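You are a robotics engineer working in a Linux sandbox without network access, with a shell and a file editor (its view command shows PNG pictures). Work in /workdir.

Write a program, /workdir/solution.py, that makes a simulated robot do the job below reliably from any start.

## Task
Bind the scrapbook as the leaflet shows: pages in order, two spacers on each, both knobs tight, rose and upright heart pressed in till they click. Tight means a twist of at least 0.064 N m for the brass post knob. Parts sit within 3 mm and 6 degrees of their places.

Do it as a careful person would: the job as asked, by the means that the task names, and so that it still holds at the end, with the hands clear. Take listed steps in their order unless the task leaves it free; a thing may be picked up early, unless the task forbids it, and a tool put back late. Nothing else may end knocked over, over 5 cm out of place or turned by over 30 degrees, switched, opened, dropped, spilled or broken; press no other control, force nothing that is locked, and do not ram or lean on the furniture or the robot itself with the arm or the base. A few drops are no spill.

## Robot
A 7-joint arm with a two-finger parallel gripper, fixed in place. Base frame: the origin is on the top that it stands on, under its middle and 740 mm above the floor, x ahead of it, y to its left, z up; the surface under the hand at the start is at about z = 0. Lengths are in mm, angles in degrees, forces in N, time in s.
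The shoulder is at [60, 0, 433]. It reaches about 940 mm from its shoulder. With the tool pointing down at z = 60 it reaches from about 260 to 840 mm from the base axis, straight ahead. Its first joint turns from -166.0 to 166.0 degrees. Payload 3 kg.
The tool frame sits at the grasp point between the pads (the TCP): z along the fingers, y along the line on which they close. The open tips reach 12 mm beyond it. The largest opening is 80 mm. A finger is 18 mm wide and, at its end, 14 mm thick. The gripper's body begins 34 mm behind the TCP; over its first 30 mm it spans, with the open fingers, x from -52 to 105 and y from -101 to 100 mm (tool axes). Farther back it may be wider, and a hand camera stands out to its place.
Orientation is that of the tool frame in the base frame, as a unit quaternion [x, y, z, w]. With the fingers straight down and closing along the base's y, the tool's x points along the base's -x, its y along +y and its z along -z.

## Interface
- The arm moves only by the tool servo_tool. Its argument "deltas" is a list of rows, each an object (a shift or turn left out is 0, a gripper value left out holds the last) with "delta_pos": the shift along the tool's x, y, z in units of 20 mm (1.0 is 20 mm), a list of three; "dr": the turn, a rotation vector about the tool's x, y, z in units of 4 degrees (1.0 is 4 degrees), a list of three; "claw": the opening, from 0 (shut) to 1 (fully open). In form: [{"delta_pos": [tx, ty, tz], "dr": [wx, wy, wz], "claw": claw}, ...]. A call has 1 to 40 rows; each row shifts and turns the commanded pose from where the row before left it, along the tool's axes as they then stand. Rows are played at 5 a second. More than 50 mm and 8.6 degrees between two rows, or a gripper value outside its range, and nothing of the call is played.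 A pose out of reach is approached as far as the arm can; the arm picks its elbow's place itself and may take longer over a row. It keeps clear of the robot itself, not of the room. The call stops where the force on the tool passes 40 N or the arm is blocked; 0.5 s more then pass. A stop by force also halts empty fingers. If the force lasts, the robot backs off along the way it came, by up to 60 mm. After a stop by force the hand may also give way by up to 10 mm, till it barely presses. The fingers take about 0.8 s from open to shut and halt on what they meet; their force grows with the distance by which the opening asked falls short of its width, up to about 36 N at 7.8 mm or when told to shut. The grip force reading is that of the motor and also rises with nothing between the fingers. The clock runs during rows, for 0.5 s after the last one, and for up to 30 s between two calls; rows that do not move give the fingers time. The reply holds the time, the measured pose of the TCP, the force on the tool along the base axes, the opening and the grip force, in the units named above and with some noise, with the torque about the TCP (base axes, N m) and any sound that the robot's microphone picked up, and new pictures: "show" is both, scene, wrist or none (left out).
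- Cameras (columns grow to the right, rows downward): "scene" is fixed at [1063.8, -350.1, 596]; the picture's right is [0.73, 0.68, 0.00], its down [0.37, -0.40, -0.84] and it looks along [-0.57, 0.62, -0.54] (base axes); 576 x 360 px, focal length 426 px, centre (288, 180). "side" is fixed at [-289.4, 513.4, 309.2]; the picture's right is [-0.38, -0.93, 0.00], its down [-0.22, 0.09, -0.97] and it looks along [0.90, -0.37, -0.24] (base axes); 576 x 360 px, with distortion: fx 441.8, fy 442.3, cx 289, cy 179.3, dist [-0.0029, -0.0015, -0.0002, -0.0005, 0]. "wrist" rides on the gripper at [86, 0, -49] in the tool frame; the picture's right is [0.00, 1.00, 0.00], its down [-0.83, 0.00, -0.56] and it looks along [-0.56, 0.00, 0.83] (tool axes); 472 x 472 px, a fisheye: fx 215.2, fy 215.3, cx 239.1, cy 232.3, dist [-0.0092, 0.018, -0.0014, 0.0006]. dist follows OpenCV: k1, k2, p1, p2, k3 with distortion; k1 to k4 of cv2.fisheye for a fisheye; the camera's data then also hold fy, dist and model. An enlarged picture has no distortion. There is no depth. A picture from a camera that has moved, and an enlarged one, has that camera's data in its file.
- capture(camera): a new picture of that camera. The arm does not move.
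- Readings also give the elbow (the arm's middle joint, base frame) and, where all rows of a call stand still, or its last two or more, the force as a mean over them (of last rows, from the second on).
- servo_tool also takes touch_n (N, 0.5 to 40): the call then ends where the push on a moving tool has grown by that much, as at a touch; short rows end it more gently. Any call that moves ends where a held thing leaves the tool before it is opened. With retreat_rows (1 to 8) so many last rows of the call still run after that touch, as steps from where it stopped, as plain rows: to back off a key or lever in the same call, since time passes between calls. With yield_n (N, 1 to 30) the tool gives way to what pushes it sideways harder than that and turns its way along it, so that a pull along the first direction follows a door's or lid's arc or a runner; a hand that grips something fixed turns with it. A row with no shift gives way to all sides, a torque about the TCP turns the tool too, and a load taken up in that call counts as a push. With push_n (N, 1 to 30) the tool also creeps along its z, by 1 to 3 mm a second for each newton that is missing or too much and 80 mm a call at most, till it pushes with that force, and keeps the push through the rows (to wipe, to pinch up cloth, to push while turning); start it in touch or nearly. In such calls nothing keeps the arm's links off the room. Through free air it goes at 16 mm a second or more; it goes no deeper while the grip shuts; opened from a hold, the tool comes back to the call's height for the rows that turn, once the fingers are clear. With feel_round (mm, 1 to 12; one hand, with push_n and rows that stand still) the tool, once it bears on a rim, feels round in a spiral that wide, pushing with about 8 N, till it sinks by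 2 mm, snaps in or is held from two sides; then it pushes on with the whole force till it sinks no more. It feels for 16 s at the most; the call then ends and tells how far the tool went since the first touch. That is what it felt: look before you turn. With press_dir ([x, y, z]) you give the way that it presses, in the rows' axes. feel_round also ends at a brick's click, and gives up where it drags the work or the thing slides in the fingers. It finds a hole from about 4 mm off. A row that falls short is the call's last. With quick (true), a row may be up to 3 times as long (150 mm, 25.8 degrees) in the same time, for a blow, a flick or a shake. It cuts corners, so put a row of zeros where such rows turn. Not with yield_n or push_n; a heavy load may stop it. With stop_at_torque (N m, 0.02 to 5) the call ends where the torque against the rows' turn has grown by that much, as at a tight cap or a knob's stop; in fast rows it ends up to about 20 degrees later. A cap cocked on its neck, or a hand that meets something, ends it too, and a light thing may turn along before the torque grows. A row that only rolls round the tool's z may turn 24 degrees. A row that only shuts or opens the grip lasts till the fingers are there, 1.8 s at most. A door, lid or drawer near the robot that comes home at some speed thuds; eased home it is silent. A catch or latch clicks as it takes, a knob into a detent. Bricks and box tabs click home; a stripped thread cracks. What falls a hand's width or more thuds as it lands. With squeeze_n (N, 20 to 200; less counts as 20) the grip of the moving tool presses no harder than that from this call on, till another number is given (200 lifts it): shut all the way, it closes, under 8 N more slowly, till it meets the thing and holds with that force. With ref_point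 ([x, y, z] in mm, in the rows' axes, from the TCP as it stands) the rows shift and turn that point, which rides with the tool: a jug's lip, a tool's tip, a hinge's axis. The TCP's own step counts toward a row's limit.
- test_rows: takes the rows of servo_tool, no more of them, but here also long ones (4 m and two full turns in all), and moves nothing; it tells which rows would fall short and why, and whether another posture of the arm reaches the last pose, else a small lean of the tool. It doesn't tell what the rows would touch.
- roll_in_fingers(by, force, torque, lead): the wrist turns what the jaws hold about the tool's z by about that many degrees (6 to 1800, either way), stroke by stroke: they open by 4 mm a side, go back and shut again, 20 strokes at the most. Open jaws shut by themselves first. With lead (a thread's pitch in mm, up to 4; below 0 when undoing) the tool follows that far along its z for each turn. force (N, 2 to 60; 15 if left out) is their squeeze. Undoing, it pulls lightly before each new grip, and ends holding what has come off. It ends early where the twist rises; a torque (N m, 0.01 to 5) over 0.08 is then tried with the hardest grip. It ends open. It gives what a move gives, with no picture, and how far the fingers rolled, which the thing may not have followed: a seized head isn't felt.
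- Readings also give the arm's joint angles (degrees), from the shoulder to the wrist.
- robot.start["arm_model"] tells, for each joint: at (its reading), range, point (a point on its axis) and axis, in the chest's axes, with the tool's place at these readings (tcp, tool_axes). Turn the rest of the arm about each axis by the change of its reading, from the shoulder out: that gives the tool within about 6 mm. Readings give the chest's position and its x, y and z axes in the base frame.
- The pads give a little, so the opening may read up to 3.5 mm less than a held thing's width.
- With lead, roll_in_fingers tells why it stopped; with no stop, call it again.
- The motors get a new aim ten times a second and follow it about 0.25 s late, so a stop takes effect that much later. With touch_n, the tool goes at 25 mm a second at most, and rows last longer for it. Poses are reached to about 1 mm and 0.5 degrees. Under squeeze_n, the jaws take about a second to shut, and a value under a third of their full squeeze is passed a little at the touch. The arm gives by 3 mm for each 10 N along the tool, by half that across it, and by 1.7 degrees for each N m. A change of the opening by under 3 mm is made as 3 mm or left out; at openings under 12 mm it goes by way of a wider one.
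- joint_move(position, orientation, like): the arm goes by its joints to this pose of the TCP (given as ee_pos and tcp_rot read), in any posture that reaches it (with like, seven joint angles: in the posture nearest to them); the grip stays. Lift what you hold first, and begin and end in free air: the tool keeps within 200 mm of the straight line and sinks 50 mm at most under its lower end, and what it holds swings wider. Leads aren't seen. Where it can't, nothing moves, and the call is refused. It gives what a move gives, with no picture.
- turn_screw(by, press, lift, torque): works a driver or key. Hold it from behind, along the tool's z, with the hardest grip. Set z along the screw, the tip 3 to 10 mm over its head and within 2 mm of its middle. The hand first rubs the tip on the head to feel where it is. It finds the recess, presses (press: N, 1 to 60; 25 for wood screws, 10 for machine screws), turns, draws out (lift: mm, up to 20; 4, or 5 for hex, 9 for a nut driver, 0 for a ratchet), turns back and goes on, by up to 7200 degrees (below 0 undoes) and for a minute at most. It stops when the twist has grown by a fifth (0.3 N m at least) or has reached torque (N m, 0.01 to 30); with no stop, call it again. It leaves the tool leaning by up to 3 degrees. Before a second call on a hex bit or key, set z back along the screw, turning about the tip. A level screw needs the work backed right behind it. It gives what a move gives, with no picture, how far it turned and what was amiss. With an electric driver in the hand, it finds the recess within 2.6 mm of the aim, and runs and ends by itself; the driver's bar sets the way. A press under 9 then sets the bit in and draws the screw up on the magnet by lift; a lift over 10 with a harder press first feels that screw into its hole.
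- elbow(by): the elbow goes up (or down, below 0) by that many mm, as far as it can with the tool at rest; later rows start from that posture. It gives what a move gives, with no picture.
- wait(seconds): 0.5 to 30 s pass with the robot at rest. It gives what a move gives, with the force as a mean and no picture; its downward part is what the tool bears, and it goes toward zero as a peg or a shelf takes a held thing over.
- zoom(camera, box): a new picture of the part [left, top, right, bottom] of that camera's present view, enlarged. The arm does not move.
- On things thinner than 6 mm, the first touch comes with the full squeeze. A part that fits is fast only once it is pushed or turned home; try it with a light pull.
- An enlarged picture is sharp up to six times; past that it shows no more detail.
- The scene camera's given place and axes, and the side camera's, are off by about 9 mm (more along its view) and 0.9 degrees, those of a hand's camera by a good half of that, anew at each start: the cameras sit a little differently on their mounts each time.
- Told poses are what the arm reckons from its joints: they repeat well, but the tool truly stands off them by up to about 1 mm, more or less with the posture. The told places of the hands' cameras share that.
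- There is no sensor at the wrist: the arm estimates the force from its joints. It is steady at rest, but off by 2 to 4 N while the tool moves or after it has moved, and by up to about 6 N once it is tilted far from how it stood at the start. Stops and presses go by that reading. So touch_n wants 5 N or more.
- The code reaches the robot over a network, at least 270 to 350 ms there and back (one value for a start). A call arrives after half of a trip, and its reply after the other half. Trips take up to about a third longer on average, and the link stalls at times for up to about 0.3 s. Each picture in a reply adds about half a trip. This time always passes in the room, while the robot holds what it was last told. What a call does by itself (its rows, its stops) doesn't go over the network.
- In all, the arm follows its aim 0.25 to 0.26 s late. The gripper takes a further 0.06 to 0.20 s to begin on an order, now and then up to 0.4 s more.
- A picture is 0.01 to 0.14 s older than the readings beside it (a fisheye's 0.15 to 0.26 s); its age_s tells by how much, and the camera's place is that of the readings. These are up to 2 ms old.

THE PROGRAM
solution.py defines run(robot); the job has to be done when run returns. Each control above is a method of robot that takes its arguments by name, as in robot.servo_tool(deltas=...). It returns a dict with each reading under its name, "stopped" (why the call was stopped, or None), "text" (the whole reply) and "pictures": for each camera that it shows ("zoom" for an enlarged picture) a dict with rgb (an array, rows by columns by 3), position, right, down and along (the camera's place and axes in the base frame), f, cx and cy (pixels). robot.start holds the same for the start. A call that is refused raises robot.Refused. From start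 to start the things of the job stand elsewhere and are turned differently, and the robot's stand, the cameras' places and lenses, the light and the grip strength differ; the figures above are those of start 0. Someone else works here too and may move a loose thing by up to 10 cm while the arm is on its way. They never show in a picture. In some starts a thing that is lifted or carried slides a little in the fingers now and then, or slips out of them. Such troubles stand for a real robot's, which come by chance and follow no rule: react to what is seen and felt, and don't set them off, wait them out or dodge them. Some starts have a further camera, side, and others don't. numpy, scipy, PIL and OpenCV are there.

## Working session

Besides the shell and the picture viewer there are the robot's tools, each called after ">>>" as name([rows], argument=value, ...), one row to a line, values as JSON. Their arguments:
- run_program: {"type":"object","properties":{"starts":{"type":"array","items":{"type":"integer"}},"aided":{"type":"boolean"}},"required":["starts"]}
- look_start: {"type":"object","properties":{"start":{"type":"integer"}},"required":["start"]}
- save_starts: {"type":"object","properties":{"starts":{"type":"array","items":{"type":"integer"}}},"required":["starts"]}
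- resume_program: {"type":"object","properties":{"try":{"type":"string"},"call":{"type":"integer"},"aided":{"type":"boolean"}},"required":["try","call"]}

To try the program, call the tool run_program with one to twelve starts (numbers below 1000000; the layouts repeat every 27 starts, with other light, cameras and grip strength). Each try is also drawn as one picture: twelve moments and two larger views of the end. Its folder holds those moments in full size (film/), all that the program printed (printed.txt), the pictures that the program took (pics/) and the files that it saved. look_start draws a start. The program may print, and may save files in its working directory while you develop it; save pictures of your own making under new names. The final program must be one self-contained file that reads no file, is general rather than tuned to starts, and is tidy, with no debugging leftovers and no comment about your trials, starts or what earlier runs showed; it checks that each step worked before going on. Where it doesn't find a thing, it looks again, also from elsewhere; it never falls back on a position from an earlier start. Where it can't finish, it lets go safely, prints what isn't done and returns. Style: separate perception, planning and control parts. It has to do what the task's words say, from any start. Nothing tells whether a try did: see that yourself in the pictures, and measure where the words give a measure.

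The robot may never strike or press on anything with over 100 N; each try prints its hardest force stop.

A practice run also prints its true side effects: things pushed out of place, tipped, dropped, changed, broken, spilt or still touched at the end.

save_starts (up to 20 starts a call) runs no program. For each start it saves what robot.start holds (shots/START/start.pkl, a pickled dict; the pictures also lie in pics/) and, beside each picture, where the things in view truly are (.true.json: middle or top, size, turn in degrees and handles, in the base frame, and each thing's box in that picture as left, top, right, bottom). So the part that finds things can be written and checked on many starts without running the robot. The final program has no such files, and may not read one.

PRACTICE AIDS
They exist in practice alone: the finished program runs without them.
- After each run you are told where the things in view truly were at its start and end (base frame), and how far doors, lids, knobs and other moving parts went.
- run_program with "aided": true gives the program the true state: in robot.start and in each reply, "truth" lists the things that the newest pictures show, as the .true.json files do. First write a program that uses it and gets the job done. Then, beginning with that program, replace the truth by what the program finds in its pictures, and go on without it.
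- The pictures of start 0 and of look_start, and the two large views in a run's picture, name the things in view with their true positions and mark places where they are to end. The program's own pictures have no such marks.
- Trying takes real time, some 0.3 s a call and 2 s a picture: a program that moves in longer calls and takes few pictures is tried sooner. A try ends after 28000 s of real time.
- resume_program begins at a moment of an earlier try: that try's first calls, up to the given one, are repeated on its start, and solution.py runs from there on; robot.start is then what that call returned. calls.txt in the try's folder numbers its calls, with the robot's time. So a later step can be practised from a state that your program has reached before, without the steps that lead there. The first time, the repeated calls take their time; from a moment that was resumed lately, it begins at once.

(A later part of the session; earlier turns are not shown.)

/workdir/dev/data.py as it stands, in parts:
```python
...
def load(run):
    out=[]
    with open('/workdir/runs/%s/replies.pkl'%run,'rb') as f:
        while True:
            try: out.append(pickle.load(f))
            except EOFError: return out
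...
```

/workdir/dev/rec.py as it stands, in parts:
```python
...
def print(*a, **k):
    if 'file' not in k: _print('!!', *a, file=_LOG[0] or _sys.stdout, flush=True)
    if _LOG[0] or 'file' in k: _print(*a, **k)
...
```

```bash
cd /workdir && cat dev/rec.py && cat dev/build.sh && cat src/h_job.py
```

```text
# ---- development wrapper
import pickle as _pickle, time as _time, sys as _sys, traceback as _tb
_LOG = [None]
def say(*a):
    print(*a, file=_LOG[0] or _sys.stdout, flush=True)
class Recorder:
    def __init__(self, robot):
        self._r, self.start, self.Refused = robot, robot.start, robot.Refused
        self._f = open('replies.pkl', 'wb'); _LOG[0] = open('log.txt', 'w'); self._n = 0; self._t0 = _time.time()
        _pickle.dump(('start', {}, robot.start), self._f)
    def __getattr__(self, name):
        def call(**k):
            self._n += 1
            short = ' '.join('%s=%s' % (a, len(b) if a == 'deltas' else np.round(b, 2).tolist() if isinstance(b, list) else b) for a, b in k.items() if a != 'camera')
            try:
                r = getattr(self._r, name)(**k)
            except self.Refused as e:
                _pickle.dump((name, k, str(e)), self._f); say('  #%d' % self._n, name, short, 'REFUSED', e); raise
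            _pickle.dump((name, k, r), self._f); self._f.flush()
            keep = [l for l in r['text'].split('\n') if not l.startswith(('chest', 'elbow', 'tcp_rot', 'joints allow', 'torque', 'grasp_f', 'truth', 'picture'))]
            text = ' ; '.join(keep).replace('ee_pos: ', '').replace('wrist_force: ', 'F').replace('joint angles: ', 'q').replace('width: ', 'w').replace('time: ', 't')
            say('  #%d w%d' % (self._n, _time.time() - self._t0), name.replace('servo_tool', 'go'), short, text[:420])
            return r
        return call
def _b(p):
    return 'None' if p is None else '%s t%.1f y%.1f' % (np.round(p[:3, 3], 1).tolist(), tilt(p), yaw(p))
def _h(p):
    return 'None' if p is None else '%s h%.0f p%.0f tw%.0f' % (np.round(p[:3, 3], 1).tolist(), heading_of(p), pitch_of(p), twist_of(p))
def _inhand(h):
    p = np.linalg.inv(h)
    return 'part at %s z-axis %s' % (np.round(p[:3, 3], 2).tolist(), np.round(np.degrees(np.arcsin(np.clip(p[:2, 2], -1, 1))), 1).tolist())
def _spy(owner, name, after=None, before=None):
    f = owner[name] if isinstance(owner, dict) else getattr(owner, name)
    def g(*a, **k):
        if before: say('>', name, before(*a, **k))
        t = _time.process_time(); r = f(*a, **k); t = _time.process_time() - t
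        if after: say('<', name, after(r, *a, **k), '(%.1fs)' % t if t > 1 else '')
        return r
    if isinstance(owner, dict): owner[name] = g
    else: setattr(owner, name, g)
_G = globals()
_spy(_G, 'find_book', lambda r, *a: _b(r))
_spy(_G, 'sharpen_book', lambda r, *a: '%s %.2f' % (_b(r[0]), r[1]))
_spy(Worker, 'measure_book', lambda r, s, b: '%s %s mount %s %s' % (r, _b(s.scene.book), np.round(s.arm.mount.error[:3, 3], 2), np.round(Rotation.from_matrix(s.arm.mount.error[:3, :3]).as_rotvec(degrees=True), 2)))
_spy(Scene, 'take_stock', lambda r, s, v: 'leaflet %s ' % _b(np.linalg.inv(s.book) @ s.leaflet) + '; '.join('%s %s %s' % (t.kind.name, np.round(t.middle).astype(int).tolist(), '%.1f' % t.strength if t.rough else 't%.0f' % tilt(t.place)) for t in s.loose))
_spy(_G, 'recognise', lambda r, *a: '%s %s' % (r[0].name, _b(r[1])))
_spy(_G, 'is_there', lambda r, k, p, V: '%s %s %s %s' % (r, k.name, _b(p), [round(agreement(k.shape, p, [v]), 2) for v in V]))
_spy(Worker, 'choose_pick', lambda r, *a: 'cost %.1f w%d %s grasp %s drop %s' % (r.cost, r.hold.width, _inhand(r.hold.matrix), _h(r.grasp), _h(r.drop)))
_spy(_G, 'measure_hold', lambda r, k, e, v: '%s %.2f (expected %s) turn %.1f' % (_inhand(r[0]), r[1], _inhand(e), apart(r[0], e)[1]))
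_spy(_G, 'find_on_seat', lambda r, k, s, v: '%s %.2f' % (_b(np.linalg.inv(s) @ r[0]), r[1]))
_spy(Binder, 'insert', lambda r, s, d, a: '%s depth %.1f left %.1f' % (r, s.entry(d)[2, 3] - s.arm.hand[2, 3], s.arm.hand[2, 3] - d[2, 3]), lambda s, d, a: _h(d))
_spy(Scene, 'sight_cover', lambda r, s, v, p: '%s %.2f' % (_b(np.linalg.inv(s.book) @ s.top_sheet.place), agreement(COVER_SHAPE, s.top_sheet.place, v)))
_spy(_G, 'spot_by_parallax', lambda r, *a: np.round(r).tolist())
_spy(_G, 'find_fallen_sheet', lambda r, *a: _b(r))
def _snap(s, st):
    pack = lambda T: [(t.kind.name, t.place, t.strength, t.tries) for t in T]
    n = s.arm.robot._n
    _pickle.dump(dict(step=st.name, book=s.scene.book, leaflet=s.scene.leaflet, loose=pack(s.scene.loose), built=pack(s.scene.built), error=s.arm.mount.error, aim=s.arm.aim, offset=s.arm.offset, lens=s.arm.mount.lens, surveys=s.surveys), open('state_%d.pkl' % n, 'wb'))
    return '======== %s (call %d)' % (st.name, n)
_spy(Binder, 'do', None, _snap)
for _n in ('press', 'straddle'): _spy(Binder, _n, None, lambda *a: '')
for _n in ('survey', 'recover', 'put_down', 'unwind'): _spy(Worker, _n, None, lambda *a: '')
_print = print
def print(*a, **k):
    if 'file' not in k: _print('!!', *a, file=_LOG[0] or _sys.stdout, flush=True)
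    if _LOG[0] or 'file' in k: _print(*a, **k)
def resumed(robot, path):
    d = _pickle.load(open(path, 'rb')); K = {k.name: k for k in SHEETS + SMALL_PARTS}
    start = dict(robot.start); start['pictures'] = {'wrist': d['lens']}; robot.start = start
    w = Binder(robot); w.arm.aim, w.arm.offset, w.arm.mount.error, w.surveys = d['aim'], d['offset'], d['error'], d['surveys']
    w.scene = S = Scene(d['book']); S.leaflet = d['leaflet']
    for name in ('loose', 'built'):
        for k, p, s, t in d[name]:
            getattr(S, name).append(Thing(K[k], p, s)); getattr(S, name)[-1].tries = t
    w.update_room(); steps = leaflet_steps()
    return w, steps[[s.name for s in steps].index(d['step']):]
_run = run
def run(robot):
    robot = Recorder(robot)
    try:
        _run(robot)
    except Exception:
        say(_tb.format_exc()); raise
    say('END')
#!/bin/bash
cd /workdir; cat src/*.py > tmp/all.py; if [ "$1" = final ]; then cp tmp/all.py solution.py; else cat tmp/all.py dev/rec.py $1 > solution.py; fi; python -m pyflakes solution.py 2>/dev/null; python -c "import ast;ast.parse(open('solution.py').read())"; wc -l solution.py


# ======================================================================================
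# The job
# ======================================================================================

MOST_TRIES = 16
KNOB_TORQUE = 0.1
PRESS_FORCES = {HEART: (12, 17, 22, 27, 32), ROSE: (10, 14, 18, 22)}


class Worker:
    """Looks about, and picks up, carries and puts down parts."""

    def __init__(self, robot):
        self.arm = Arm(robot)
        self.scene = self.room = None
        self.held = self.hold = None  # the kind of part in the fingers, and the hand's pose on it
        self.surveys = 0
        self.adrift = None  # the kind of a part that may have come to lie on the book or on a sheet

    def update_room(self):
        self.room = Room(self.scene)

    def moving_points(self, opening=None):
        widths = (self.arm.width, self.arm.width if opening is None else opening)
        points = hand_points(4 * int(min(widths) // 4), 4 * int(max(widths) // 4 + 1))
        return points if self.held is None else np.vstack([points, carried_points(self.held, self.hold)])

    def run_along(self, poses, opening=None):
        if not self.arm.follow(poses, opening):
            raise Trouble(self.arm.reading['stopped'] or 'a move fell short')

    def travel(self, goals, opening=None):
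        """Goes to the first of some poses that the arm can get to."""
        goals = list(itertools.islice(goals, 6))
        for unwound in (False, True):
            for goal in goals:
                poses = route(self.room, self.arm.aim, goal, self.moving_points(opening))
                if self.arm.reaches(poses):
                    return self.run_along(poses, opening)
            if goals and not unwound:
                self.unwind()
        raise Trouble('a place is out of reach')

    def unwind(self):
        """Takes the arm to an easy posture, high over the table."""
        self.arm.lift(max(10, 200 - self.arm.aim[2, 3]))
        around = bearing(self.scene.book[:3, 3] - SHOULDER)
        easy = pose(hand_axes(around + 230), SHOULDER + spin(UP, around) @ (440, 0, -130))
        if not self.arm.follow(swing(self.arm.aim, easy)) or self.held is None:
            self.arm.jump(easy)

    def look(self, point, radius, slant, distance, heading=None, pitch=0, unlike=None, opening=None):
        """Goes where the camera sees a point and takes a picture; an enlarged one, given a radius."""
        heading = heading_of(self.arm.aim) if heading is None else heading
        self.travel(viewpoints(self.room, point, slant, distance, heading, pitch, unlike), opening)
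        return self.arm.capture() if radius is None else self.arm.zoom(point, radius)

    def find_board(self):
        """Searches the table for the book from high up."""
        for around in (bearing(self.arm.aim[:3, 3] - SHOULDER), 0, 45, -45, 80, -80, 20, -20):
            top = raised(self.arm.aim, max(0, 360 - self.arm.aim[2, 3]))
            high = pose(hand_axes(around + 180, 30), SHOULDER + spin(UP, around) @ (415, 0, 17))
            if not self.arm.follow(line(self.arm.aim, top, 40, 8) + swing(top, high), FULL_OPENING):
                self.arm.jump(high)
            book = find_book(self.arm.capture())
            if book is not None:
                book, score = sharpen_book(book, self.arm.zoom(apply(book, (48, 0, 0)), 170))
                if score > 0.45 and self.measure_book(book):
                    return
        raise Trouble('the book was not found')

    def measure_book(self, book):
        """Views the book from all round, to learn just where it is and how the camera is mounted."""
        self.scene, views = Scene(book), []
        self.update_room()
        around = bearing(book[:3, 3] - SHOULDER)
        for twist, slant, pitch, distance in ((130, 20, 0, 190), (180, 8, 0, 170), (225, 30, 25, 190),
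                                              (270, 34, 0, 200), (320, 15, 0, 170)):
            views.append(self.look(apply(book, (44, 0, 10)), 88, slant, distance, around + twist, pitch))
            if len(views) == 1:
                book, _ = sharpen_book(book, views[0])
                drop = MAT_TOP - book[2, 3]
                book = level_pose(book[:3, 3] + drop * UP, yaw(book))
                self.arm.mount.error = self.arm.mount.error @ pose(at=drop * views[0].camera[2, :3])
            book = calibrate(self.arm.mount, BOOK_SHAPE, book, views, (7, 5, 4, 3, 2, 1.5))
        book = calibrate(self.arm.mount, BOOK_SHAPE, book, views, (1.5, 1, 1, 0.7, 0.7))
        self.scene = Scene(level_pose(book[:3, 3], yaw(book)))
        self.update_room()
        return min(agreement(BOOK_SHAPE, book, [view]) for view in views) > 0.4

    def survey(self):
        """Looks over the whole board for the loose parts; each time from other places than the last."""
        book, near = self.scene.book, self.surveys % 2
        self.surveys += 1
        places = ([(-260, 120), (-200, -90), (40, -90), (40, 140), (330, 120), (300, -90)] if near
                  else [(-210, 40), (40, 40), (290, 40)])
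        points = [apply(book, (x, y, 0)) for x, y in places]
        if level_distance(points[-1], self.arm.aim[:3, 3]) < level_distance(points[0], self.arm.aim[:3, 3]):
            points.reverse()
        views = []
        for point in points:
            radius = level_distance(point, SHOULDER)
            point[:2] = (SHOULDER + (point - SHOULDER) * np.clip(radius, 360, 700) / radius)[:2]
            views.append(self.look(point, None, 22, 260 if near else 320, yaw(book) - 90, 15,
                                   opening=FULL_OPENING))
        self.scene.take_stock(views)
        self.update_room()

    def room_without(self, thing):
        self.scene.loose.remove(thing)
        room = Room(self.scene)
        self.scene.loose.append(thing)
        return room

    def look_twice(self, point, large, heading=None, pitch=0):
        """Close views of a small or a large thing, one from above and one at a slant."""
        radius, slant, distance = (80, 33, 158) if large else (52, 40, 134)
        above = self.look(point, radius + 6, 4, distance + 10, heading, max(pitch, 0), opening=FULL_OPENING)
        return [above, self.look(point, radius, slant, distance, None, pitch, above.eye)]

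    def examine(self, thing, seat):
        """Looks at a part closely; gives the parts that are really there, and the views."""
        kind, point = thing.kind, thing.middle
        heading, pitch = heading_of(self.arm.aim) + 40 * (self.surveys % 3 - 1), 0
        if not thing.rough:
            for pick in itertools.islice(plan_picks(self.room_without(thing), thing, seat, self.arm.aim), 1):
                heading, pitch = heading_of(pick.grasp), round(pitch_of(pick.grasp))
        views = self.look_twice(point, kind.sheet, heading, pitch)
        self.scene.identify(thing, views)
        self.update_room()
        found = [other for other in self.scene.loose if level_distance(other.middle, point) < 30]
        if not found and (not thing.rough or thing.strength > 1.7):
            raise Trouble(f'a {kind.name} is not where it was')
        return sorted(found, key=lambda other: level_distance(other.middle, point)), views

    def find(self, kind, seat):
        """A part of a kind, known closely, and the views that show it; one on top of others first."""
        def urgency(thing):
            return thing.middle[2] > MAT_TOP + 5.5 and not thing.rough, thing.strength or 1.9

        for _ in range(8):
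            likely = [thing for thing in self.scene.loose if thing.tries == 0 and
                      (thing.kind is kind or thing.rough and thing.kind.cue == kind.cue)]
            if not likely:
                break
            found, views = self.examine(max(likely, key=urgency), seat)
            for thing in found:
                if thing.kind is kind and not thing.rough and thing.tries == 0:
                    return thing, views
        raise Trouble(f'no {kind.name} was found')

    def search_piles(self, kind):
        """Looks for a part that may have fallen on the book, or on a sheet that is still loose."""
        scene = self.scene
        if not kind.sheet:
            for base in [scene.top_sheet] + [thing for thing in scene.loose if thing.kind.sheet]:
                views = self.look_twice(apply(base.place, (48, 0, 4)), True)
                if base in scene.loose:
                    base.place = fit(base.kind.shape, base.place, views, (6, 4, 3, *FINE))
                scene.search_sheet(base, kind, views)
        elif all(thing.kind is not kind for thing in scene.loose):
            point = apply(scene.book, (48, 0, 40))
            above = self.look(point, 170, 6, 240, opening=FULL_OPENING)
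            views = [above, self.look(point, 170, 35, 230, unlike=above.eye)]
            place = find_fallen_sheet(kind, scene.book, views)
            scene.loose += [] if place is None else [Thing(kind, place)]
        self.update_room()

    def choose_pick(self, room, thing, seat):
        """The best way to pick a part up that the arm can go through with."""
        start = self.arm.aim
        for pick in plan_picks(room, thing, seat, start):
            over, there = raised(pick.grasp, 50), raised(pick.drop, 50)
            onward = [pick.grasp, over, *swing(over, there)[::2], there, pick.drop]
            if self.arm.reaches([*swing(start, over)[::2], over, *onward]):
                return pick
        thing.tries += 1
        raise Trouble(f'no way was found to take the {thing.kind.name}')

    def pick_up(self, thing, views, seat):
        """Takes a part, after a last look from right above it."""
        kind, room = thing.kind, self.room_without(thing)
        pick = self.choose_pick(room, thing, seat)
        opening = min(FULL_OPENING, pick.hold.width + 2 * FINGER_GAP)
        hover = hover_over(self.room, pick.grasp, hand_points(pick.hold.width, opening), 40)
        grasp, (distance, turn) = pick.grasp, apart(hover, self.arm.aim)
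        self.travel([hover], opening)
        if distance > 30 or turn > 10:
            views = [*views, self.arm.zoom(thing.middle, 80 if kind.sheet else 35)]
            place = fit(kind.shape, thing.place, views[-1:], FINE, springs((1, 1, 0.1), 0.3), thing.place)
            if agreement(kind.shape, place, views[-1:]) < 0.25:
                raise Trouble(f'the {kind.name} is not where it was')
            grasp, thing.place = place @ np.linalg.inv(thing.place) @ grasp, place
        self.close_on(kind, grasp, pick.hold.width)
        self.scene.loose.remove(thing)
        self.room, self.held, self.hold = room, kind, centred(kind, thing.place, self.arm.hand)
        top = hover_over(room, self.arm.aim, self.moving_points(), 25)
        if not self.arm.lift(top[2, 3] - self.arm.aim[2, 3]):
            raise Trouble(f'the {kind.name} was not lifted')
        self.check_hold()

    def close_on(self, kind, grasp, width):
        """Goes down over a part and shuts the fingers on it."""
        above = raised(grasp, 12 if kind is not ROSE else 18)
        self.arm.lower(above, 8, slow=0)
        self.arm.settle(above, 0.6)
        if not self.arm.lower(grasp, 8, slow=20, pace=3) and self.arm.hand[2, 3] > grasp[2, 3] + 1.5:
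            raise Trouble(f'the fingers met something on their way to the {kind.name}')
        self.arm.settle(grasp, 0.6)
        self.arm.set_opening(0, squeeze_n=kind.squeeze)
        if not width - 6 < self.arm.width < width + 3:
            self.arm.set_opening(width + 2 * FINGER_GAP)
            raise Trouble(f'the fingers did not close on the {kind.name}')

    def check_hold(self):
        """Sees how the held part sits in the fingers now."""
        if self.arm.width < 5:
            raise Trouble(f'the {self.held.name} has slipped out')
        middle = apply(self.arm.hand @ np.linalg.inv(self.hold), self.held.middle)
        view = self.arm.zoom(middle, 70 if self.held.sheet else self.held.radius + 14)
        hold, score = measure_hold(self.held, self.hold, view)
        if score < 0.45:
            raise Trouble(f'the {self.held.name} is not seen well in the fingers')
        change, self.hold = apart(hold, self.hold), hold
        return change

    def let_go(self):
        """Opens the fingers a little and draws them up."""
        self.arm.set_opening(min(FULL_OPENING, self.arm.width + 2 * FINGER_GAP + 2))
        self.held = None
        self.arm.lift(25)

    def put_down(self):
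        """Lays the held part on a free spot, the usual way up as far as the hand can turn it."""
        kind, hold = self.held, self.hold
        rests = [rest.hand for rest in rest_stances(self.room, kind, hold, self.arm.aim)]
        for rest in rests[:10]:
            hover = hover_over(self.room, rest, self.moving_points(), 20)
            if self.arm.reaches([*swing(self.arm.aim, hover), rest]):
                self.travel([hover])
                self.arm.lower(rest, 6, slow=15)
                place = self.arm.hand @ np.linalg.inv(hold)
                self.let_go()
                self.scene.loose.append(Thing(kind, place, None if kind.sheet else 3.0))
                return self.update_room()
        raise Trouble(f'there is no free spot for the {kind.name}')

    def recover(self):
        """Frees the hand and takes stock anew."""
        self.arm.lift(30)
        if self.held is not None and self.arm.width < 5:
            self.adrift, self.held = self.held, None
        if self.held is not None:
            self.put_down()
        self.survey()
        if self.adrift is not None:
            self.search_piles(self.adrift)


class Binder(Worker):
    """Does the leaflet's steps, and sees that each is done before it goes on."""

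    def __init__(self, robot):
        super().__init__(robot)
        self.step = None
        self.delivered = False  # the step's part was let go on its post or in its socket
        self.fast = False  # it was felt to go tight, or heard to click

    @property
    def seat(self):
        return self.scene.seat(self.step)

    def do(self, step):
        self.step, self.adrift, self.delivered, self.fast = step, None, False, False
        upset = False
        for _ in range(MOST_TRIES):
            try:
                if upset:
                    self.recover()
                if self.advance(self.delivered or upset and self.adrift is not None):
                    return
                upset = False
            except Trouble as trouble:
                print(f'{step.name}: {trouble}')
                upset = True
        raise Trouble('too many tries')

    def advance(self, may_be_there):
        """Does what the step needs next; tells whether the step was seen to be done."""
        kind = self.step.kind
        place = self.inspect() if may_be_there else None
        if place is None and self.delivered:
            self.delivered = False
            raise Trouble(f'the {kind.name} is not seen in its place')
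        if place is None:
            self.deliver()
        elif is_home(kind, place, self.seat) and (self.fast or kind.sheet or kind is SPACER):
            self.scene.built.append(Thing(kind, place if kind is ROSE else self.seat))
            self.update_room()
            return True
        else:
            self.drive_home(Thing(kind, place))
        return False

    def deliver(self):
        """Fetches a part and puts it on the book, or else puts it down to take it in a better way."""
        kind = self.step.kind
        if kind in CHARMS and not self.delivered:
            self.scene.sight_cover(self.look_twice(self.scene.top_sheet.middle, True), 1.5)
        self.pick_up(*self.find(kind, self.seat), self.seat)
        self.delivered = self.fast = self.arm.clicked = False
        for attempt in range(4):
            drop = self.hover_over_seat()
            if drop is None:
                break
            if self.insert(drop, attempt):
                self.delivered, self.adrift, self.fast = True, kind, kind in CHARMS and self.arm.clicked
                return self.tighten() if kind is KNOB else self.let_go()
            self.arm.lift(self.entry(drop)[2, 3] + 8 - self.arm.aim[2, 3])
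        self.put_down()

    def entry(self, drop):
        """The hand's pose at which the held part is about to meet its post or socket."""
        seated = drop @ np.linalg.inv(self.hold)
        mouth = self.seat[2, 3] if self.held in CHARMS else self.scene.book[2, 3] + POST_TOP
        return raised(drop, mouth - apply(seated, self.held.points)[:, 2].min())

    def hover_over_seat(self):
        """Brings the held part over its seat; gives the pose to lower it to, or None if there is none."""
        looked = False
        for _ in range(4):
            for _, drop in seat_stances(self.room, self.held, self.hold, self.seat, self.arm.aim)[:6]:
                hover = hover_over(self.room, self.entry(drop), self.moving_points(), 8)
                if self.arm.reaches([*swing(self.arm.aim, hover), drop]):
                    break
            else:
                return None
            if looked and np.less(apart(hover, self.arm.aim), (12, 12)).all():
                return drop
            self.travel([hover])
            if self.held in CHARMS:
                self.scene.sight_cover([self.arm.zoom(self.scene.top_sheet.middle, 70)], 0.4)
            self.check_hold()
            looked = True
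        return None

    def insert(self, drop, attempt):
        """Lowers the held part on to its post, or its pin into the socket; tells whether it went in.

        Rings and knobs are felt on to their posts. Other parts would swing in the fingers, so
        later attempts aim a little long or short, where the camera is least sure.
        """
        kind, sturdy = self.held, self.held in (SPACER, KNOB)
        if not sturdy:
            drop = shifted(drop, (0, 0, 1, -1)[attempt] * spin(UP, heading_of(drop))[:, 0])
        entry = self.entry(drop)
        self.arm.lower(raised(entry, 3), 8, slow=0)
        self.arm.settle(raised(entry, 3))
        if sturdy:
            enough = 6.0 if kind is SPACER else 0.6
            self.arm.lower(drop, 6, slow=60, pace=2.5 if kind is SPACER else 1.5)
            if attempt > 0 and entry[2, 3] - self.arm.hand[2, 3] < enough:
                self.arm.push(8, feel_round=3)
                self.arm.lower(raised(self.arm.aim, drop[2, 3] - self.arm.aim[2, 3]), 6, slow=60)
            return entry[2, 3] - self.arm.hand[2, 3] > enough
        depth = 8.0 if kind.sheet else min(5.0, entry[2, 3] - drop[2, 3])
        self.arm.lower(raised(entry, -depth), 8 if kind.sheet else 5, slow=12, pace=depth / 4)
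        shift, swing_angle = self.check_hold()
        if swing_angle > (2 if kind.sheet else 5) or shift > 2.5:
            return False
        if entry[2, 3] - self.arm.hand[2, 3] < max(2.4, depth - 2):
            return False
        if kind.sheet:
            self.arm.lower(raised(drop, -0.5), 10, slow=5, pace=2)
        return not kind.sheet or self.arm.hand[2, 3] < drop[2, 3] + 2.5

    def tighten(self):
        """Screws the knob between the fingers down till it is tight."""
        self.held = None
        self.fast = any(self.arm.roll(1800, KNOB_TORQUE) for _ in range(5))
        self.arm.lift(25)

    def inspect(self):
        """Looks for the step's part at its seat; gives its pose there, or None."""
        kind, middle = self.step.kind, apply(self.seat, self.step.kind.middle)
        if kind in CHARMS:
            views = self.look_twice(middle, False)
            place, _ = find_on_seat(kind, self.seat, views)
            return place if is_there(kind, place, views) else None
        radius, distance = (80, 150) if kind.sheet else (kind.radius + 16, 128)
        for turn, pitch in ((0, round(pitch_of(self.arm.aim))), (70, 0), (-140, 15)):
            view = self.look(middle, radius, 38, distance, heading_of(self.arm.aim) + turn, pitch)
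            place, score = find_on_seat(kind, self.seat, [view])
            if score > 0.45:
                return place
        return None

    def drive_home(self, thing):
        """Sees to a part that is on its post or in its socket, but not yet as it should be."""
        kind, askew = thing.kind, wrap(yaw(self.seat) - yaw(thing.place))
        self.delivered = True
        if kind is KNOB:
            self.straddle(thing, 6)
            if self.fast:  # it went tight before it was down, so it starts afresh
                self.arm.roll(-900, 3 * KNOB_TORQUE)
            self.tighten()
        elif kind is HEART and abs(askew) > 3:
            self.straddle(thing, 10)
            self.arm.set_opening(0, squeeze_n=kind.squeeze)
            about = pose(at=thing.place[:3, 3])
            straight = about @ pose(spin(UP, askew)) @ np.linalg.inv(about) @ self.arm.aim
            self.arm.follow(line(self.arm.aim, straight, 5, 2))
            self.arm.settle(straight)
            self.let_go()
        elif kind in CHARMS:
            self.press(thing)
        else:
            self.scene.loose.append(thing)
            self.update_room()
            self.delivered = False

    def straddle(self, thing, depth):
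        """Brings the open fingers straight down on both sides of a part on the book."""
        turns = range(0, 360, 15) if thing.kind.round else thing.kind.headings[:2]
        middle = thing.middle if thing.kind is HEART else thing.place[:3, 3]
        hands = [pose(hand_axes(yaw(thing.place) + turn), middle + depth * UP) for turn in turns]
        self.travel((raised(hand, 30) for _, hand in stances(self.room, hands, 25, self.arm.aim)), 34)
        goal = raised(self.arm.aim, -30)
        self.arm.lower(goal, 8, slow=16)
        self.arm.settle(goal)

    def press(self, thing):
        """Presses the heart or the rose into its socket with the shut fingers, till it clicks."""
        top = apply(thing.place, (0, 0, thing.kind.points[:, 2].max()))
        hands = [pose(hand_axes(yaw(self.seat) + turn), top + TIP * UP) for turn in range(0, 360, 15)]
        self.travel((raised(hand, 25) for _, hand in stances(self.room, hands, 0, self.arm.aim)), 0)
        self.arm.lower(raised(self.arm.aim, -32), 5, slow=12, pace=1.2)
        for force in PRESS_FORCES[thing.kind]:
            if not self.arm.clicked:
                self.arm.push(force)
        self.fast = self.arm.clicked
        self.arm.lift(25)

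    def withdraw(self):
        """Puts down whatever is in the fingers and takes the hand clear."""
        self.arm.lift(30)
        if self.held is not None and self.arm.width > 5:
            try:
                self.put_down()
            except Trouble:
                self.arm.lower(raised(self.arm.aim, -self.arm.aim[2, 3]), 6, slow=0)
                self.let_go()
        self.arm.lift(max(10, 220 - self.arm.aim[2, 3]))


def run(robot):
    binder, steps = Binder(robot), leaflet_steps()
    try:
        binder.find_board()
        binder.survey()
        while steps:
            binder.do(steps[0])
            steps.pop(0)
        print('The scrapbook is bound.')
    except (Trouble, robot.Refused) as trouble:
        print(f'Stopped: {trouble}. Not done: {", ".join(step.name for step in steps)}.')
    binder.withdraw()
```

```bash
cd /workdir && cat src/g_arm.py && python - <<'E'
import pickle
f=open('runs/014_start0/replies.pkl','rb')
i=0
while True:
    try: r=pickle.load(f)
    except EOFError: break
    if i in (647,648): print(i,r[0],[k for k in r[2].keys()])
    i+=1
E
```

```text
# ======================================================================================
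# Control
# ======================================================================================

class Arm:
    """Moves the hand, works the gripper and takes pictures."""

    MOST_ROWS = 40

    def __init__(self, robot):
        self.robot, self.reading = robot, robot.start
        picture = robot.start['pictures']['wrist']
        self.mount = Mount(picture)
        self.offset = np.zeros(3)  # from the told place of the TCP to that which the camera implies
        self.aim = self.view_of(picture).hand  # the commanded pose
        self.clicked = False

    def note(self, reply):
        self.reading = reply
        self.clicked |= any(line.startswith('heard') and ('snap' in line or 'click' in line)
                            for line in reply['text'].splitlines())

    @property
    def hand(self):
        return shifted(hand_pose(self.reading), self.offset)

    @property
    def width(self):
        return self.reading['width']

    def view_of(self, picture):
        view = View(picture, self.mount, self.width)
        self.offset = view.hand[:3, 3] - self.reading['ee_pos']
        return view

    def capture(self):
        return self.view_of(self.robot.capture(camera='wrist')['pictures']['wrist'])

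    def zoom(self, point, radius):
        """An enlarged picture of what lies within a radius of a point."""
        camera, size = self.mount.camera(self.hand), self.mount.lens['rgb'].shape[0]
        half = np.clip(radius / np.linalg.norm(point - camera[:3, 3]) * self.mount.lens['f'], 40, 130)
        middle = np.clip(to_pixels(self.mount.lens, camera, point), half, size - half)
        corners = [int(round(value)) for value in (*(middle - half), *(middle + half))]
        return self.view_of(self.robot.zoom(camera='wrist', box=corners)['pictures']['zoom'])

    def rows(self, poses):
        steps = [np.linalg.inv(a) @ b for a, b in zip([self.aim, *poses], poses)]
        return [{'delta_pos': (step[:3, 3] / 20).tolist(),
                 'dr': (Rotation.from_matrix(step[:3, :3]).as_rotvec(degrees=True) / 4).tolist()}
                for step in steps]

    def reaches(self, poses):
        """Whether the arm can follow the poses from where it is."""
        kept = np.unique(np.linspace(0, len(poses) - 1, self.MOST_ROWS).round().astype(int))
        try:
            reply = self.robot.test_rows(deltas=self.rows([poses[index] for index in kept]))
        except self.robot.Refused:
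            return False
        return 'every row is in reach' in reply['text']

    def follow(self, poses, opening=None, **guards):
        """Plays the poses and a moment's rest; tells whether the hand got to the last of them."""
        poses = [*poses, poses[-1]]
        for first in range(0, len(poses), self.MOST_ROWS):
            part = poses[first:first + self.MOST_ROWS]
            rows = self.rows(part)
            if opening is not None:
                rows[0]['claw'] = min(1.0, opening / FULL_OPENING)
            self.note(self.robot.servo_tool(deltas=rows, **guards))
            distance, turn = apart(self.hand, part[-1])
            if self.reading['stopped'] or distance > 8 or turn > 5:
                self.aim = self.hand
                return False
            self.aim = part[-1]
        return True

    def jump(self, goal):
        """Goes to a pose by the joints, in whatever posture reaches it."""
        try:
            self.note(self.robot.joint_move(
                position=(goal[:3, 3] - self.offset).tolist(),
                orientation=Rotation.from_matrix(goal[:3, :3]).as_quat().tolist()))
        except self.robot.Refused as refusal:
            raise Trouble('a pose is out of reach') from refusal
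        self.aim = self.hand

    def settle(self, goal, tolerance=0.35):
        """Nudges the hand till it is measured to be at a pose near by."""
        for _ in range(4):
            distance, turn = apart(self.hand, goal)
            if distance < tolerance and turn < 0.3:
                break
            if distance > 8 or turn > 5:
                raise Trouble('the hand is not where it was sent')
            self.follow([moved(self.aim, twist_between(self.hand, goal) * 0.85)])
        self.aim = goal

    def lower(self, goal, touch, slow=10.0, pace=2.5):
        """Goes straight to a pose, the last stretch slowly; tells whether nothing was in the way."""
        way = goal[:3, 3] - self.aim[:3, 3]
        near = shifted(goal, -unit(way) * min(slow, np.linalg.norm(way)))
        return self.follow(line(self.aim, near, 20, 4) + line(near, goal, pace, 4), touch_n=touch)

    def lift(self, by):
        top = raised(self.aim, by)
        clear = raised(self.aim, min(by, 8))
        return self.follow(line(self.aim, clear, 4, 4) + line(clear, top, 20, 4))

    def set_opening(self, opening, **guards):
        self.follow([self.aim], opening, **guards)

    def push(self, force, **guards):
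        """Pushes straight down with a force, from where the hand is."""
        self.note(self.robot.servo_tool(deltas=[{'delta_pos': [0, 0, 0]}] * 8, push_n=force,
                                        press_dir=(-self.aim[2, :3]).tolist(), **guards))
        self.aim = self.hand

    def roll(self, by, torque):
        """Screws what is between the fingers on or off; tells whether the twist rose to the torque."""
        self.note(self.robot.roll_in_fingers(by=by, force=15, torque=torque, lead=float(np.sign(by))))
        self.aim = self.hand
        return 'rose to the torque' in (self.reading['stopped'] or '')
647 servo_tool ['stopped', 'text', 'time', 'ee_pos', 'tcp_rot', 'wrist_force', 'mean force', 'torque', 'width', 'grasp_force', 'joint angles', 'elbow', "joints allow a turn about the tool's z of", 'chest position', 'chest axes', 'pictures']
648 zoom ['stopped', 'text', '4.56 times; it has an f, cx and cy of its own', 'pictures']
```

>>> resume_program(try="014_start0", call=647)

```text
start 0: the program ran to its end; ended at 2128 s after 499 calls; force stops 0; side effects: none; picture: runs/015_start0/film.png
truly, at the start (base frame, mm): pink album page middle [184.0, 375.0, 16.0], turned 109.0 degrees; pearl spacer middle [546.0, 82.0, 4.0], turned -26.0 degrees; pearl spacer middle [342.0, 73.0, 4.0], turned 50.0 degrees; green album page middle [786.0, 102.0, 15.0], turned 143.0 degrees; pearl spacer middle [370.0, 258.0, 15.0], turned -76.0 degrees; pearl spacer middle [323.0, 210.0, 15.0], turned -155.0 degrees; yellow album page middle [222.0, 204.0, 16.0], turned 80.0 degrees; pearl spacer middle [559.0, 198.0, 15.0], turned 175.0 degrees; pearl spacer middle [558.0, 361.0, 15.0], turned -22.0 degrees; blue album page middle [737.0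, 321.0, 16.0], turned -115.0 degrees; pearl spacer middle [277.0, 306.0, 15.0], turned -29.0 degrees; pearl spacer middle [350.0, 298.0, 15.0], turned 125.0 degrees; front cover middle [470.0, 321.0, 17.0], turned 0.0 degrees; brass post knob middle [582.0, 154.0, 19.0], turned 63.0 degrees; brass post knob middle [598.0, 210.0, 19.0], turned 0.0 degrees; red paper rose middle [578.0, 263.0, 23.0], turned -24.0 degrees
truly, at the end (base frame, mm): pink album page middle [477.0, 195.0, 28.0], turned 0.0 degrees; pearl spacer middle [423.0, 167.0, 61.0], turned -23.0 degrees; green album page middle [477.0, 194.0, 39.0], turned 0.0 degrees; pearl spacer middle [422.0, 222.0, 50.0], turned -81.0 degrees; pearl spacer middle [422.0, 166.0, 40.0], turned -165.0 degrees; yellow album page middle [476.0, 195.0, 49.0], turned 0.0 degrees; pearl spacer middle [422.0, 222.0, 40.0], turned -179.0 degrees; pearl spacer middle [423.0, 222.0, 29.0], turned -21.0 degrees; blue album page middle [477.0, 195.0, 60.0], turned 0.0 degrees; pearl spacer middle [422.0, 166.0, 29.0], turned -64.0 degrees; pearl spacer middle [422.0, 166.0, 50.0], turned 113.0 degrees; front cover middle [470.0, 196.0, 71.0], turned 1.0 degrees; brass post knob middle [422.0, 167.0, 77.0], turned 101.0 degrees; brass post knob middle [422.0, 223.0, 77.0], turned 14.0 degrees; red paper rose middle [483.0, 184.0, 81.0], turned -76.0 degrees; heart charm middle [482.0, 216.0, 77.0], turned 3.0 degrees
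rose: the rose is not seen in its place
rose: a place is out of reach
rose: a place is out of reach
rose: a place is out of reach
rose: the rose is not seen in its place
rose: the rose is not seen in its place
rose: a rose is not where it was
```

View /workdir/runs/015_start0/film.png

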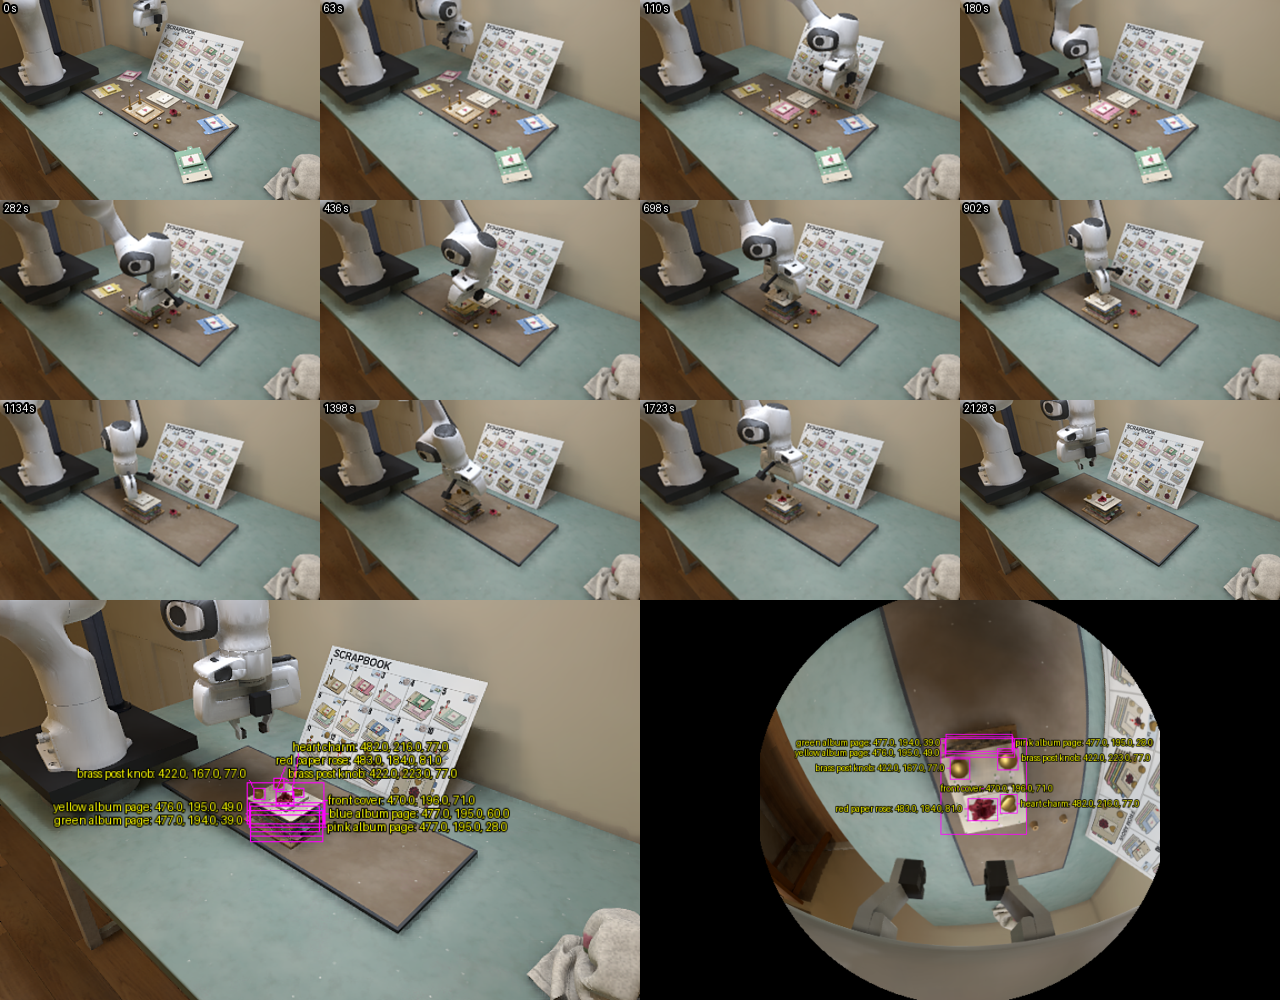

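```bash
cd /workdir && cat dev/v.sh && ls runs/015_start0 && tail -3 runs/015_start0/log.txt | cut -c1-300; W=200 dev/v.sh 015_start0 "======== heart" 120
```

```text
#!/bin/bash
# v.sh run from-pattern lines [all]
awk -v p="$2" 'index($0,p){f=1} f' /workdir/runs/$1/log.txt | grep -v "test_rows.*every row\|zoom box\|capture\|^< recognise" | sed 's/; mean force[^;]*//; s/ ; q\[[^;]*//; s/ w[0-9]* / /; s/deltas=/n/; s/the force on the tool changed by as much as was asked.*/TOUCH/; s/part at //g; s/z-axis //g' | if [ -z "$4" ]; then grep -v "^  #[0-9]* go [^;]*;[^;]*;[^;]*; w[0-9. ]*$\|is_there False"; else cat; fi | cut -c1-${W:-210} | head -${3:-40}
calls.txt
film
film.png
log.txt
pics
printed.txt
replies.pkl
solution.py
state_18.pkl
state_226.pkl
  #498 w1548 go deltas=5 t2125.8 ; [421.1, 166.8, 111.2] ; F[0.8, 0.0, -1.3] ; w34.0 ; q[23.3, 22.3, 0.7, 153.0, -3.4, 4.8, 40.6]
  #499 w1550 go deltas=8 t2128.3 ; [420.8, 167.1, 219.1] ; F[1.3, 0.2, -2.2] ; w34.0 ; q[21.5, 0.4, 3.4, 156.8, -0.1, 22.9, 38.1]
END
> do ======== heart (call 18)
< sight_cover [-0.6, -0.2, 53.6] t0.0 y0.1 0.69 
< is_there True heart [620.6, 364.4, 17.5] t41.5 y-44.9 [0.8, 0.81] 
< choose_pick cost 7.7 [4.42, -0.0, 12.16] [-55.0, -0.0] grasp [621.6, 365.4, 30.4] h-135 p-14 tw193 drop [481.1, 208.9, 91.4] h-90 p-55 tw265 
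< measure_hold [4.33, 0.29, 11.43] [-54.3, -0.8] 0.79 (expected [4.39, -0.0, 12.03] [-55.0, 0.1]) turn 1.6 
> put_down 
< sight_cover [-0.4, -0.3, 53.6] t0.0 y0.1 0.70 
< is_there True heart [370.0, 315.9, 17.4] t41.5 y0.1 [0.83, 0.59] 
< choose_pick cost 3.3 [3.77, -0.0, 10.9] [-31.0, -0.0] grasp [370.0, 321.6, 27.4] h-90 p11 tw221 drop [481.2, 213.8, 92.1] h-90 p-31 tw256 
< measure_hold [3.99, 0.03, 10.37] [-31.1, 0.6] 0.90 (expected [4.01, -0.01, 10.86] [-31.1, 0.2]) turn 0.4 
> put_down 
  #82 go n9 touch_n=6 t1355.5 ; [350.3, 279.3, 27.0] ; F[0.2, 0.7, 0.7] ; w23.5; stopped in row 9: TOUCH
< sight_cover [-0.5, -0.4, 53.7] t0.0 y0.1 0.68 
< is_there True heart [349.6, 273.2, 17.3] t41.6 y-0.2 [0.82, 0.58] 
< choose_pick cost 2.3 [3.25, -0.0, 11.57] [-20.0, -0.0] grasp [349.6, 280.4, 26.9] h-90 p22 tw219 drop [481.1, 215.2, 91.6] h-90 p-20 tw251 
< measure_hold [3.43, 0.14, 11.13] [-19.7, 0.7] 0.82 (expected [3.43, 0.0, 11.48] [-20.0, 0.0]) turn 0.8 
< sight_cover [-0.6, -0.1, 53.7] t0.0 y0.1 0.60 
< measure_hold [1.46, 0.21, 12.96] [-22.7, 0.2] 0.77 (expected [3.43, 0.14, 11.13] [-19.7, 0.7]) turn 3.1 (1.0s)
> insert [481.3, 212.8, 91.9] h-90 p-23 tw253
  #119 go n9 touch_n=5 t1407.2 ; [482.6, 213.1, 96.3] ; F[-0.3, -1.8, 1.2] ; w23.5; stopped in row 7: TOUCH
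< measure_hold [1.43, 0.16, 13.0] [-22.8, 0.3] 0.77 (expected [1.46, 0.21, 12.96] [-22.7, 0.2]) turn 0.2 
< insert False depth 0.7 left 4.4 
< sight_cover [-0.4, -0.0, 53.5] t0.0 y0.0 0.58 
< measure_hold [1.43, 0.74, 12.99] [-22.8, -0.7] 0.79 (expected [1.43, 0.16, 13.0] [-22.8, 0.3]) turn 1.3 
> insert [481.8, 212.7, 92.1] h-91 p-23 tw252
  #133 go n9 touch_n=5 t1422.9 ; [482.8, 212.5, 96.3] ; F[0.9, -2.2, 0.0] ; w23.5; stopped in row 7: TOUCH
< measure_hold [1.43, 0.56, 12.96] [-22.5, -0.4] 0.78 (expected [1.43, 0.74, 12.99] [-22.8, -0.7]) turn 0.5 
< insert False depth 0.3 left 4.4 
< sight_cover [-0.6, 0.1, 53.7] t0.0 y0.1 0.62 
< measure_hold [1.43, 0.96, 13.05] [-23.1, -1.1] 0.78 (expected [1.43, 0.56, 12.96] [-22.5, -0.4]) turn 1.2 
> insert [481.7, 212.8, 92.3] h-91 p-23 tw251
  #144 go n9 touch_n=5 t1434.4 ; [482.1, 211.7, 96.2] ; F[0.3, -0.9, -0.4] ; w23.5; stopped in row 6: TOUCH
< measure_hold [1.41, 1.17, 13.04] [-22.9, -1.5] 0.77 (expected [1.43, 0.96, 13.05] [-23.1, -1.1]) turn 0.9 
< insert False depth 0.6 left 4.2 
< sight_cover [-0.3, 0.1, 53.7] t0.0 y0.0 0.59 
< measure_hold [1.41, 0.94, 13.04] [-22.9, -1.1] 0.78 (expected [1.41, 1.17, 13.04] [-22.9, -1.5]) turn 0.4 
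> insert [481.9, 212.8, 92.3] h-92 p-23 tw250
  #158 go n9 touch_n=5 t1450.1 ; [482.3, 213.2, 96.5] ; F[-0.5, -1.0, 2.1] ; w23.5; stopped in row 7: TOUCH
< measure_hold [1.4, 1.19, 13.06] [-23.0, -1.5] 0.75 (expected [1.41, 0.94, 13.04] [-22.9, -1.1]) turn 0.7 
< insert False depth 0.6 left 4.2 
> put_down 
< sight_cover [-0.5, -0.2, 53.6] t0.0 y0.0 0.71 
< is_there True heart [418.3, 295.0, 17.3] t41.6 y28.7 [0.81, 0.46] 
< choose_pick cost 2.6 [3.5, -0.0, 11.28] [-25.0, -0.0] grasp [415.2, 300.8, 27.1] h-61 p17 tw251 drop [481.2, 214.7, 91.8] h-90 p-25 tw253 
< measure_hold [2.92, 0.13, 12.44] [-29.3, -0.2] 0.77 (expected [2.9, 0.01, 11.54] [-25.1, -0.2]) turn 4.2 
< sight_cover [-0.4, -0.0, 53.8] t0.0 y0.1 0.61 
< measure_hold [2.93, -0.66, 12.04] [-27.8, 0.5] 0.75 (expected [2.92, 0.13, 12.44] [-29.3, -0.2]) turn 2.0 
> insert [480.8, 213.5, 92.2] h-89 p-28 tw256
< measure_hold [2.92, -1.12, 12.21] [-28.2, 0.9] 0.78 (expected [2.93, -0.66, 12.04] [-27.8, 0.5]) turn 1.3 
< insert True depth 3.7 left 0.8 
< find_on_seat [-0.2, -0.4, 1.6] t1.5 y1.2 0.85 
< is_there True heart [481.1, 216.1, 78.5] t1.5 y1.3 [0.94, 0.77] 
> press 
  #217 go n13 touch_n=5 t1531.9 ; [481.9, 215.4, 98.4] ; F[1.0, -0.7, 0.8] ; w0.0; stopped in row 9: TOUCH
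  #219 go n8 push_n=17 press_dir=[0.0, 0.01, 1.0] t1536.9 ; [482.6, 215.4, 97.0] ; F[-1.7, -1.3, 16.0] ; w0.0; heard: snap
< find_on_seat [0.4, -0.2, 0.6] t0.8 y1.9 0.87 
< is_there True heart [481.7, 216.3, 77.5] t0.8 y2.0 [0.95, 0.79] 
> do ======== rose (call 226)
< sight_cover [-0.0, 0.3, 53.8] t0.0 y-0.4 0.62 
< is_there True rose [576.1, 262.8, 19.6] t3.2 y-22.5 [0.67, 0.88] 
< choose_pick cost 1.4 [0.85, -0.0, 9.95] [-7.0, -0.0] grasp [576.1, 263.2, 29.6] h1 p-5 tw334 drop [481.7, 182.9, 90.3] h-60 p-7 tw279 
< measure_hold [-1.71, 0.19, 10.63] [-3.7, 0.8] 0.85 (expected [0.55, 0.01, 9.73] [-6.8, -0.1]) turn 3.2 
< sight_cover [-0.2, -0.1, 53.4] t0.0 y-0.4 0.55 
< measure_hold [0.49, 0.12, 9.72] [-6.6, 1.3] 0.82 (expected [-1.71, 0.19, 10.63] [-3.7, 0.8]) turn 2.9 
> insert [482.0, 182.4, 90.7] h-52 p-7 tw287
  #262 go n10 touch_n=5 t1592.1 ; [482.7, 182.6, 90.5] ; F[0.6, 1.0, 1.8] ; w34.3; stopped in row 10: TOUCH
< measure_hold [0.49, 0.13, 9.47] [-5.2, 1.2] 0.87 (expected [0.49, 0.12, 9.72] [-6.6, 1.3]) turn 1.4 
< insert True depth 3.2 left -0.3 
< find_on_seat [-0.0, 0.2, 2.8] t3.4 y-75.8 0.50 
< is_there True rose [481.3, 182.9, 79.3] t3.4 y-76.3 [0.36, 0.65] 
> press 
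  #274 go n13 touch_n=5 t1607.0 ; [481.9, 184.1, 106.3] ; F[0.4, 0.6, 0.7] ; w0.0; stopped in row 8: TOUCH
  #275 go n8 push_n=10 press_dir=[0.0, -0.0, 1.0] t1609.5 ; [481.9, 183.5, 104.7] ; F[-1.4, -0.1, 10.2] ; w0.0; heard: snap
< find_on_seat [0.3, 0.4, 1.9] t3.6 y-77.0 0.44 
!! rose: the rose is not seen in its place
> recover 
> survey 
< take_stock leaflet [54.4, 224.5, -10.9] t0.2 y0.0 spacer [587, 396, 6] 1.3 (2.4s)
< spot_by_parallax [[518.0, 201.0, 69.0], [528.0, 188.0, 69.0], [447.0, 199.0, 69.0], [436.0, 239.0, 69.0]] 
< is_there True rose [482.6, 184.2, 80.0] t41.2 y-147.6 [0.57, 0.33] 
< spot_by_parallax [[496.0, 197.0, 77.0], [485.0, 179.0, 77.0], [476.0, 199.0, 77.0]] 
< is_there True rose [482.2, 184.6, 76.3] t0.0 y-76.7 [0.77, 0.62] 
< is_there True rose [482.2, 184.6, 76.3] t0.1 y-76.5 [0.77, 0.62] 
< is_there True rose [482.2, 184.6, 76.3] t0.1 y-76.7 [0.77, 0.62] 
< find_on_seat [0.5, -0.1, 2.4] t2.7 y-72.3 0.47 
< is_there True rose [481.8, 182.6, 78.9] t2.7 y-72.7 [0.46, 0.48] 
> press 
!! rose: a place is out of reach
> recover 
> survey 
< take_stock leaflet [54.9, 224.6, -10.8] t0.2 y-0.0  (4.0s)
< spot_by_parallax [[518.0, 201.0, 69.0], [528.0, 188.0, 69.0], [436.0, 239.0, 69.0], [528.0, 238.0, 69.0]] 
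< is_there True rose [485.0, 183.0, 82.6] t27.2 y-87.1 [0.54, 0.39] 
< spot_by_parallax [[494.0, 198.0, 77.0], [486.0, 179.0, 77.0], [476.0, 199.0, 77.0]] 
< is_there True rose [482.1, 184.6, 76.3] t0.0 y-76.3 [0.78, 0.62] 
< is_there True rose [482.1, 184.6, 76.3] t0.1 y-76.3 [0.78, 0.62] 
< is_there True rose [482.1, 184.6, 76.3] t0.1 y-76.3 [0.78, 0.62] 
< find_on_seat [0.5, -0.0, 2.3] t2.7 y-72.0 0.50 
< is_there True rose [481.8, 182.7, 78.8] t2.7 y-72.4 [0.5, 0.51] 
> press 
!! rose: a place is out of reach
> recover 
> survey 
< take_stock leaflet [54.5, 224.4, -10.9] t0.2 y-0.0 spacer [588, 396, 6] 1.3; spacer [561, 396, 6] 1.3 (2.3s)
< spot_by_parallax [[518.0, 201.0, 69.0], [528.0, 188.0, 69.0], [436.0, 239.0, 69.0], [447.0, 197.0, 69.0]] 
< is_there True rose [481.9, 183.3, 79.5] t8.4 y161.8 [0.64, 0.4] 
< spot_by_parallax [[495.0, 198.0, 77.0], [485.0, 179.0, 77.0], [477.0, 199.0, 77.0]] 
< is_there True rose [482.4, 184.4, 76.2] t0.1 y-76.8 [0.78, 0.62] 
< is_there True rose [482.4, 184.4, 76.2] t0.1 y-76.7 [0.78, 0.61] 
< is_there True rose [482.4, 184.4, 76.2] t0.1 y-76.8 [0.78, 0.62] 
< find_on_seat [0.4, -0.0, 2.4] t2.5 y-71.5 0.45 
< is_there True rose [481.8, 182.6, 79.0] t2.5 y-71.9 [0.5, 0.41] 
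> press 
!! rose: a place is out of reach
> recover 
> survey 
< take_stock leaflet [54.8, 224.6, -10.7] t0.2 y0.0  (4.7s)
< spot_by_parallax [[518.0, 200.0, 69.0], [528.0, 188.0, 69.0], [528.0, 238.0, 69.0], [450.0, 176.0, 69.0]] 
< is_there True rose [483.1, 184.8, 76.2] t0.0 y-72.3 [0.61, 0.42] 
< is_there True rose [480.0, 181.7, 78.2] t37.5 y49.6 [0.62, 0.47] 
```

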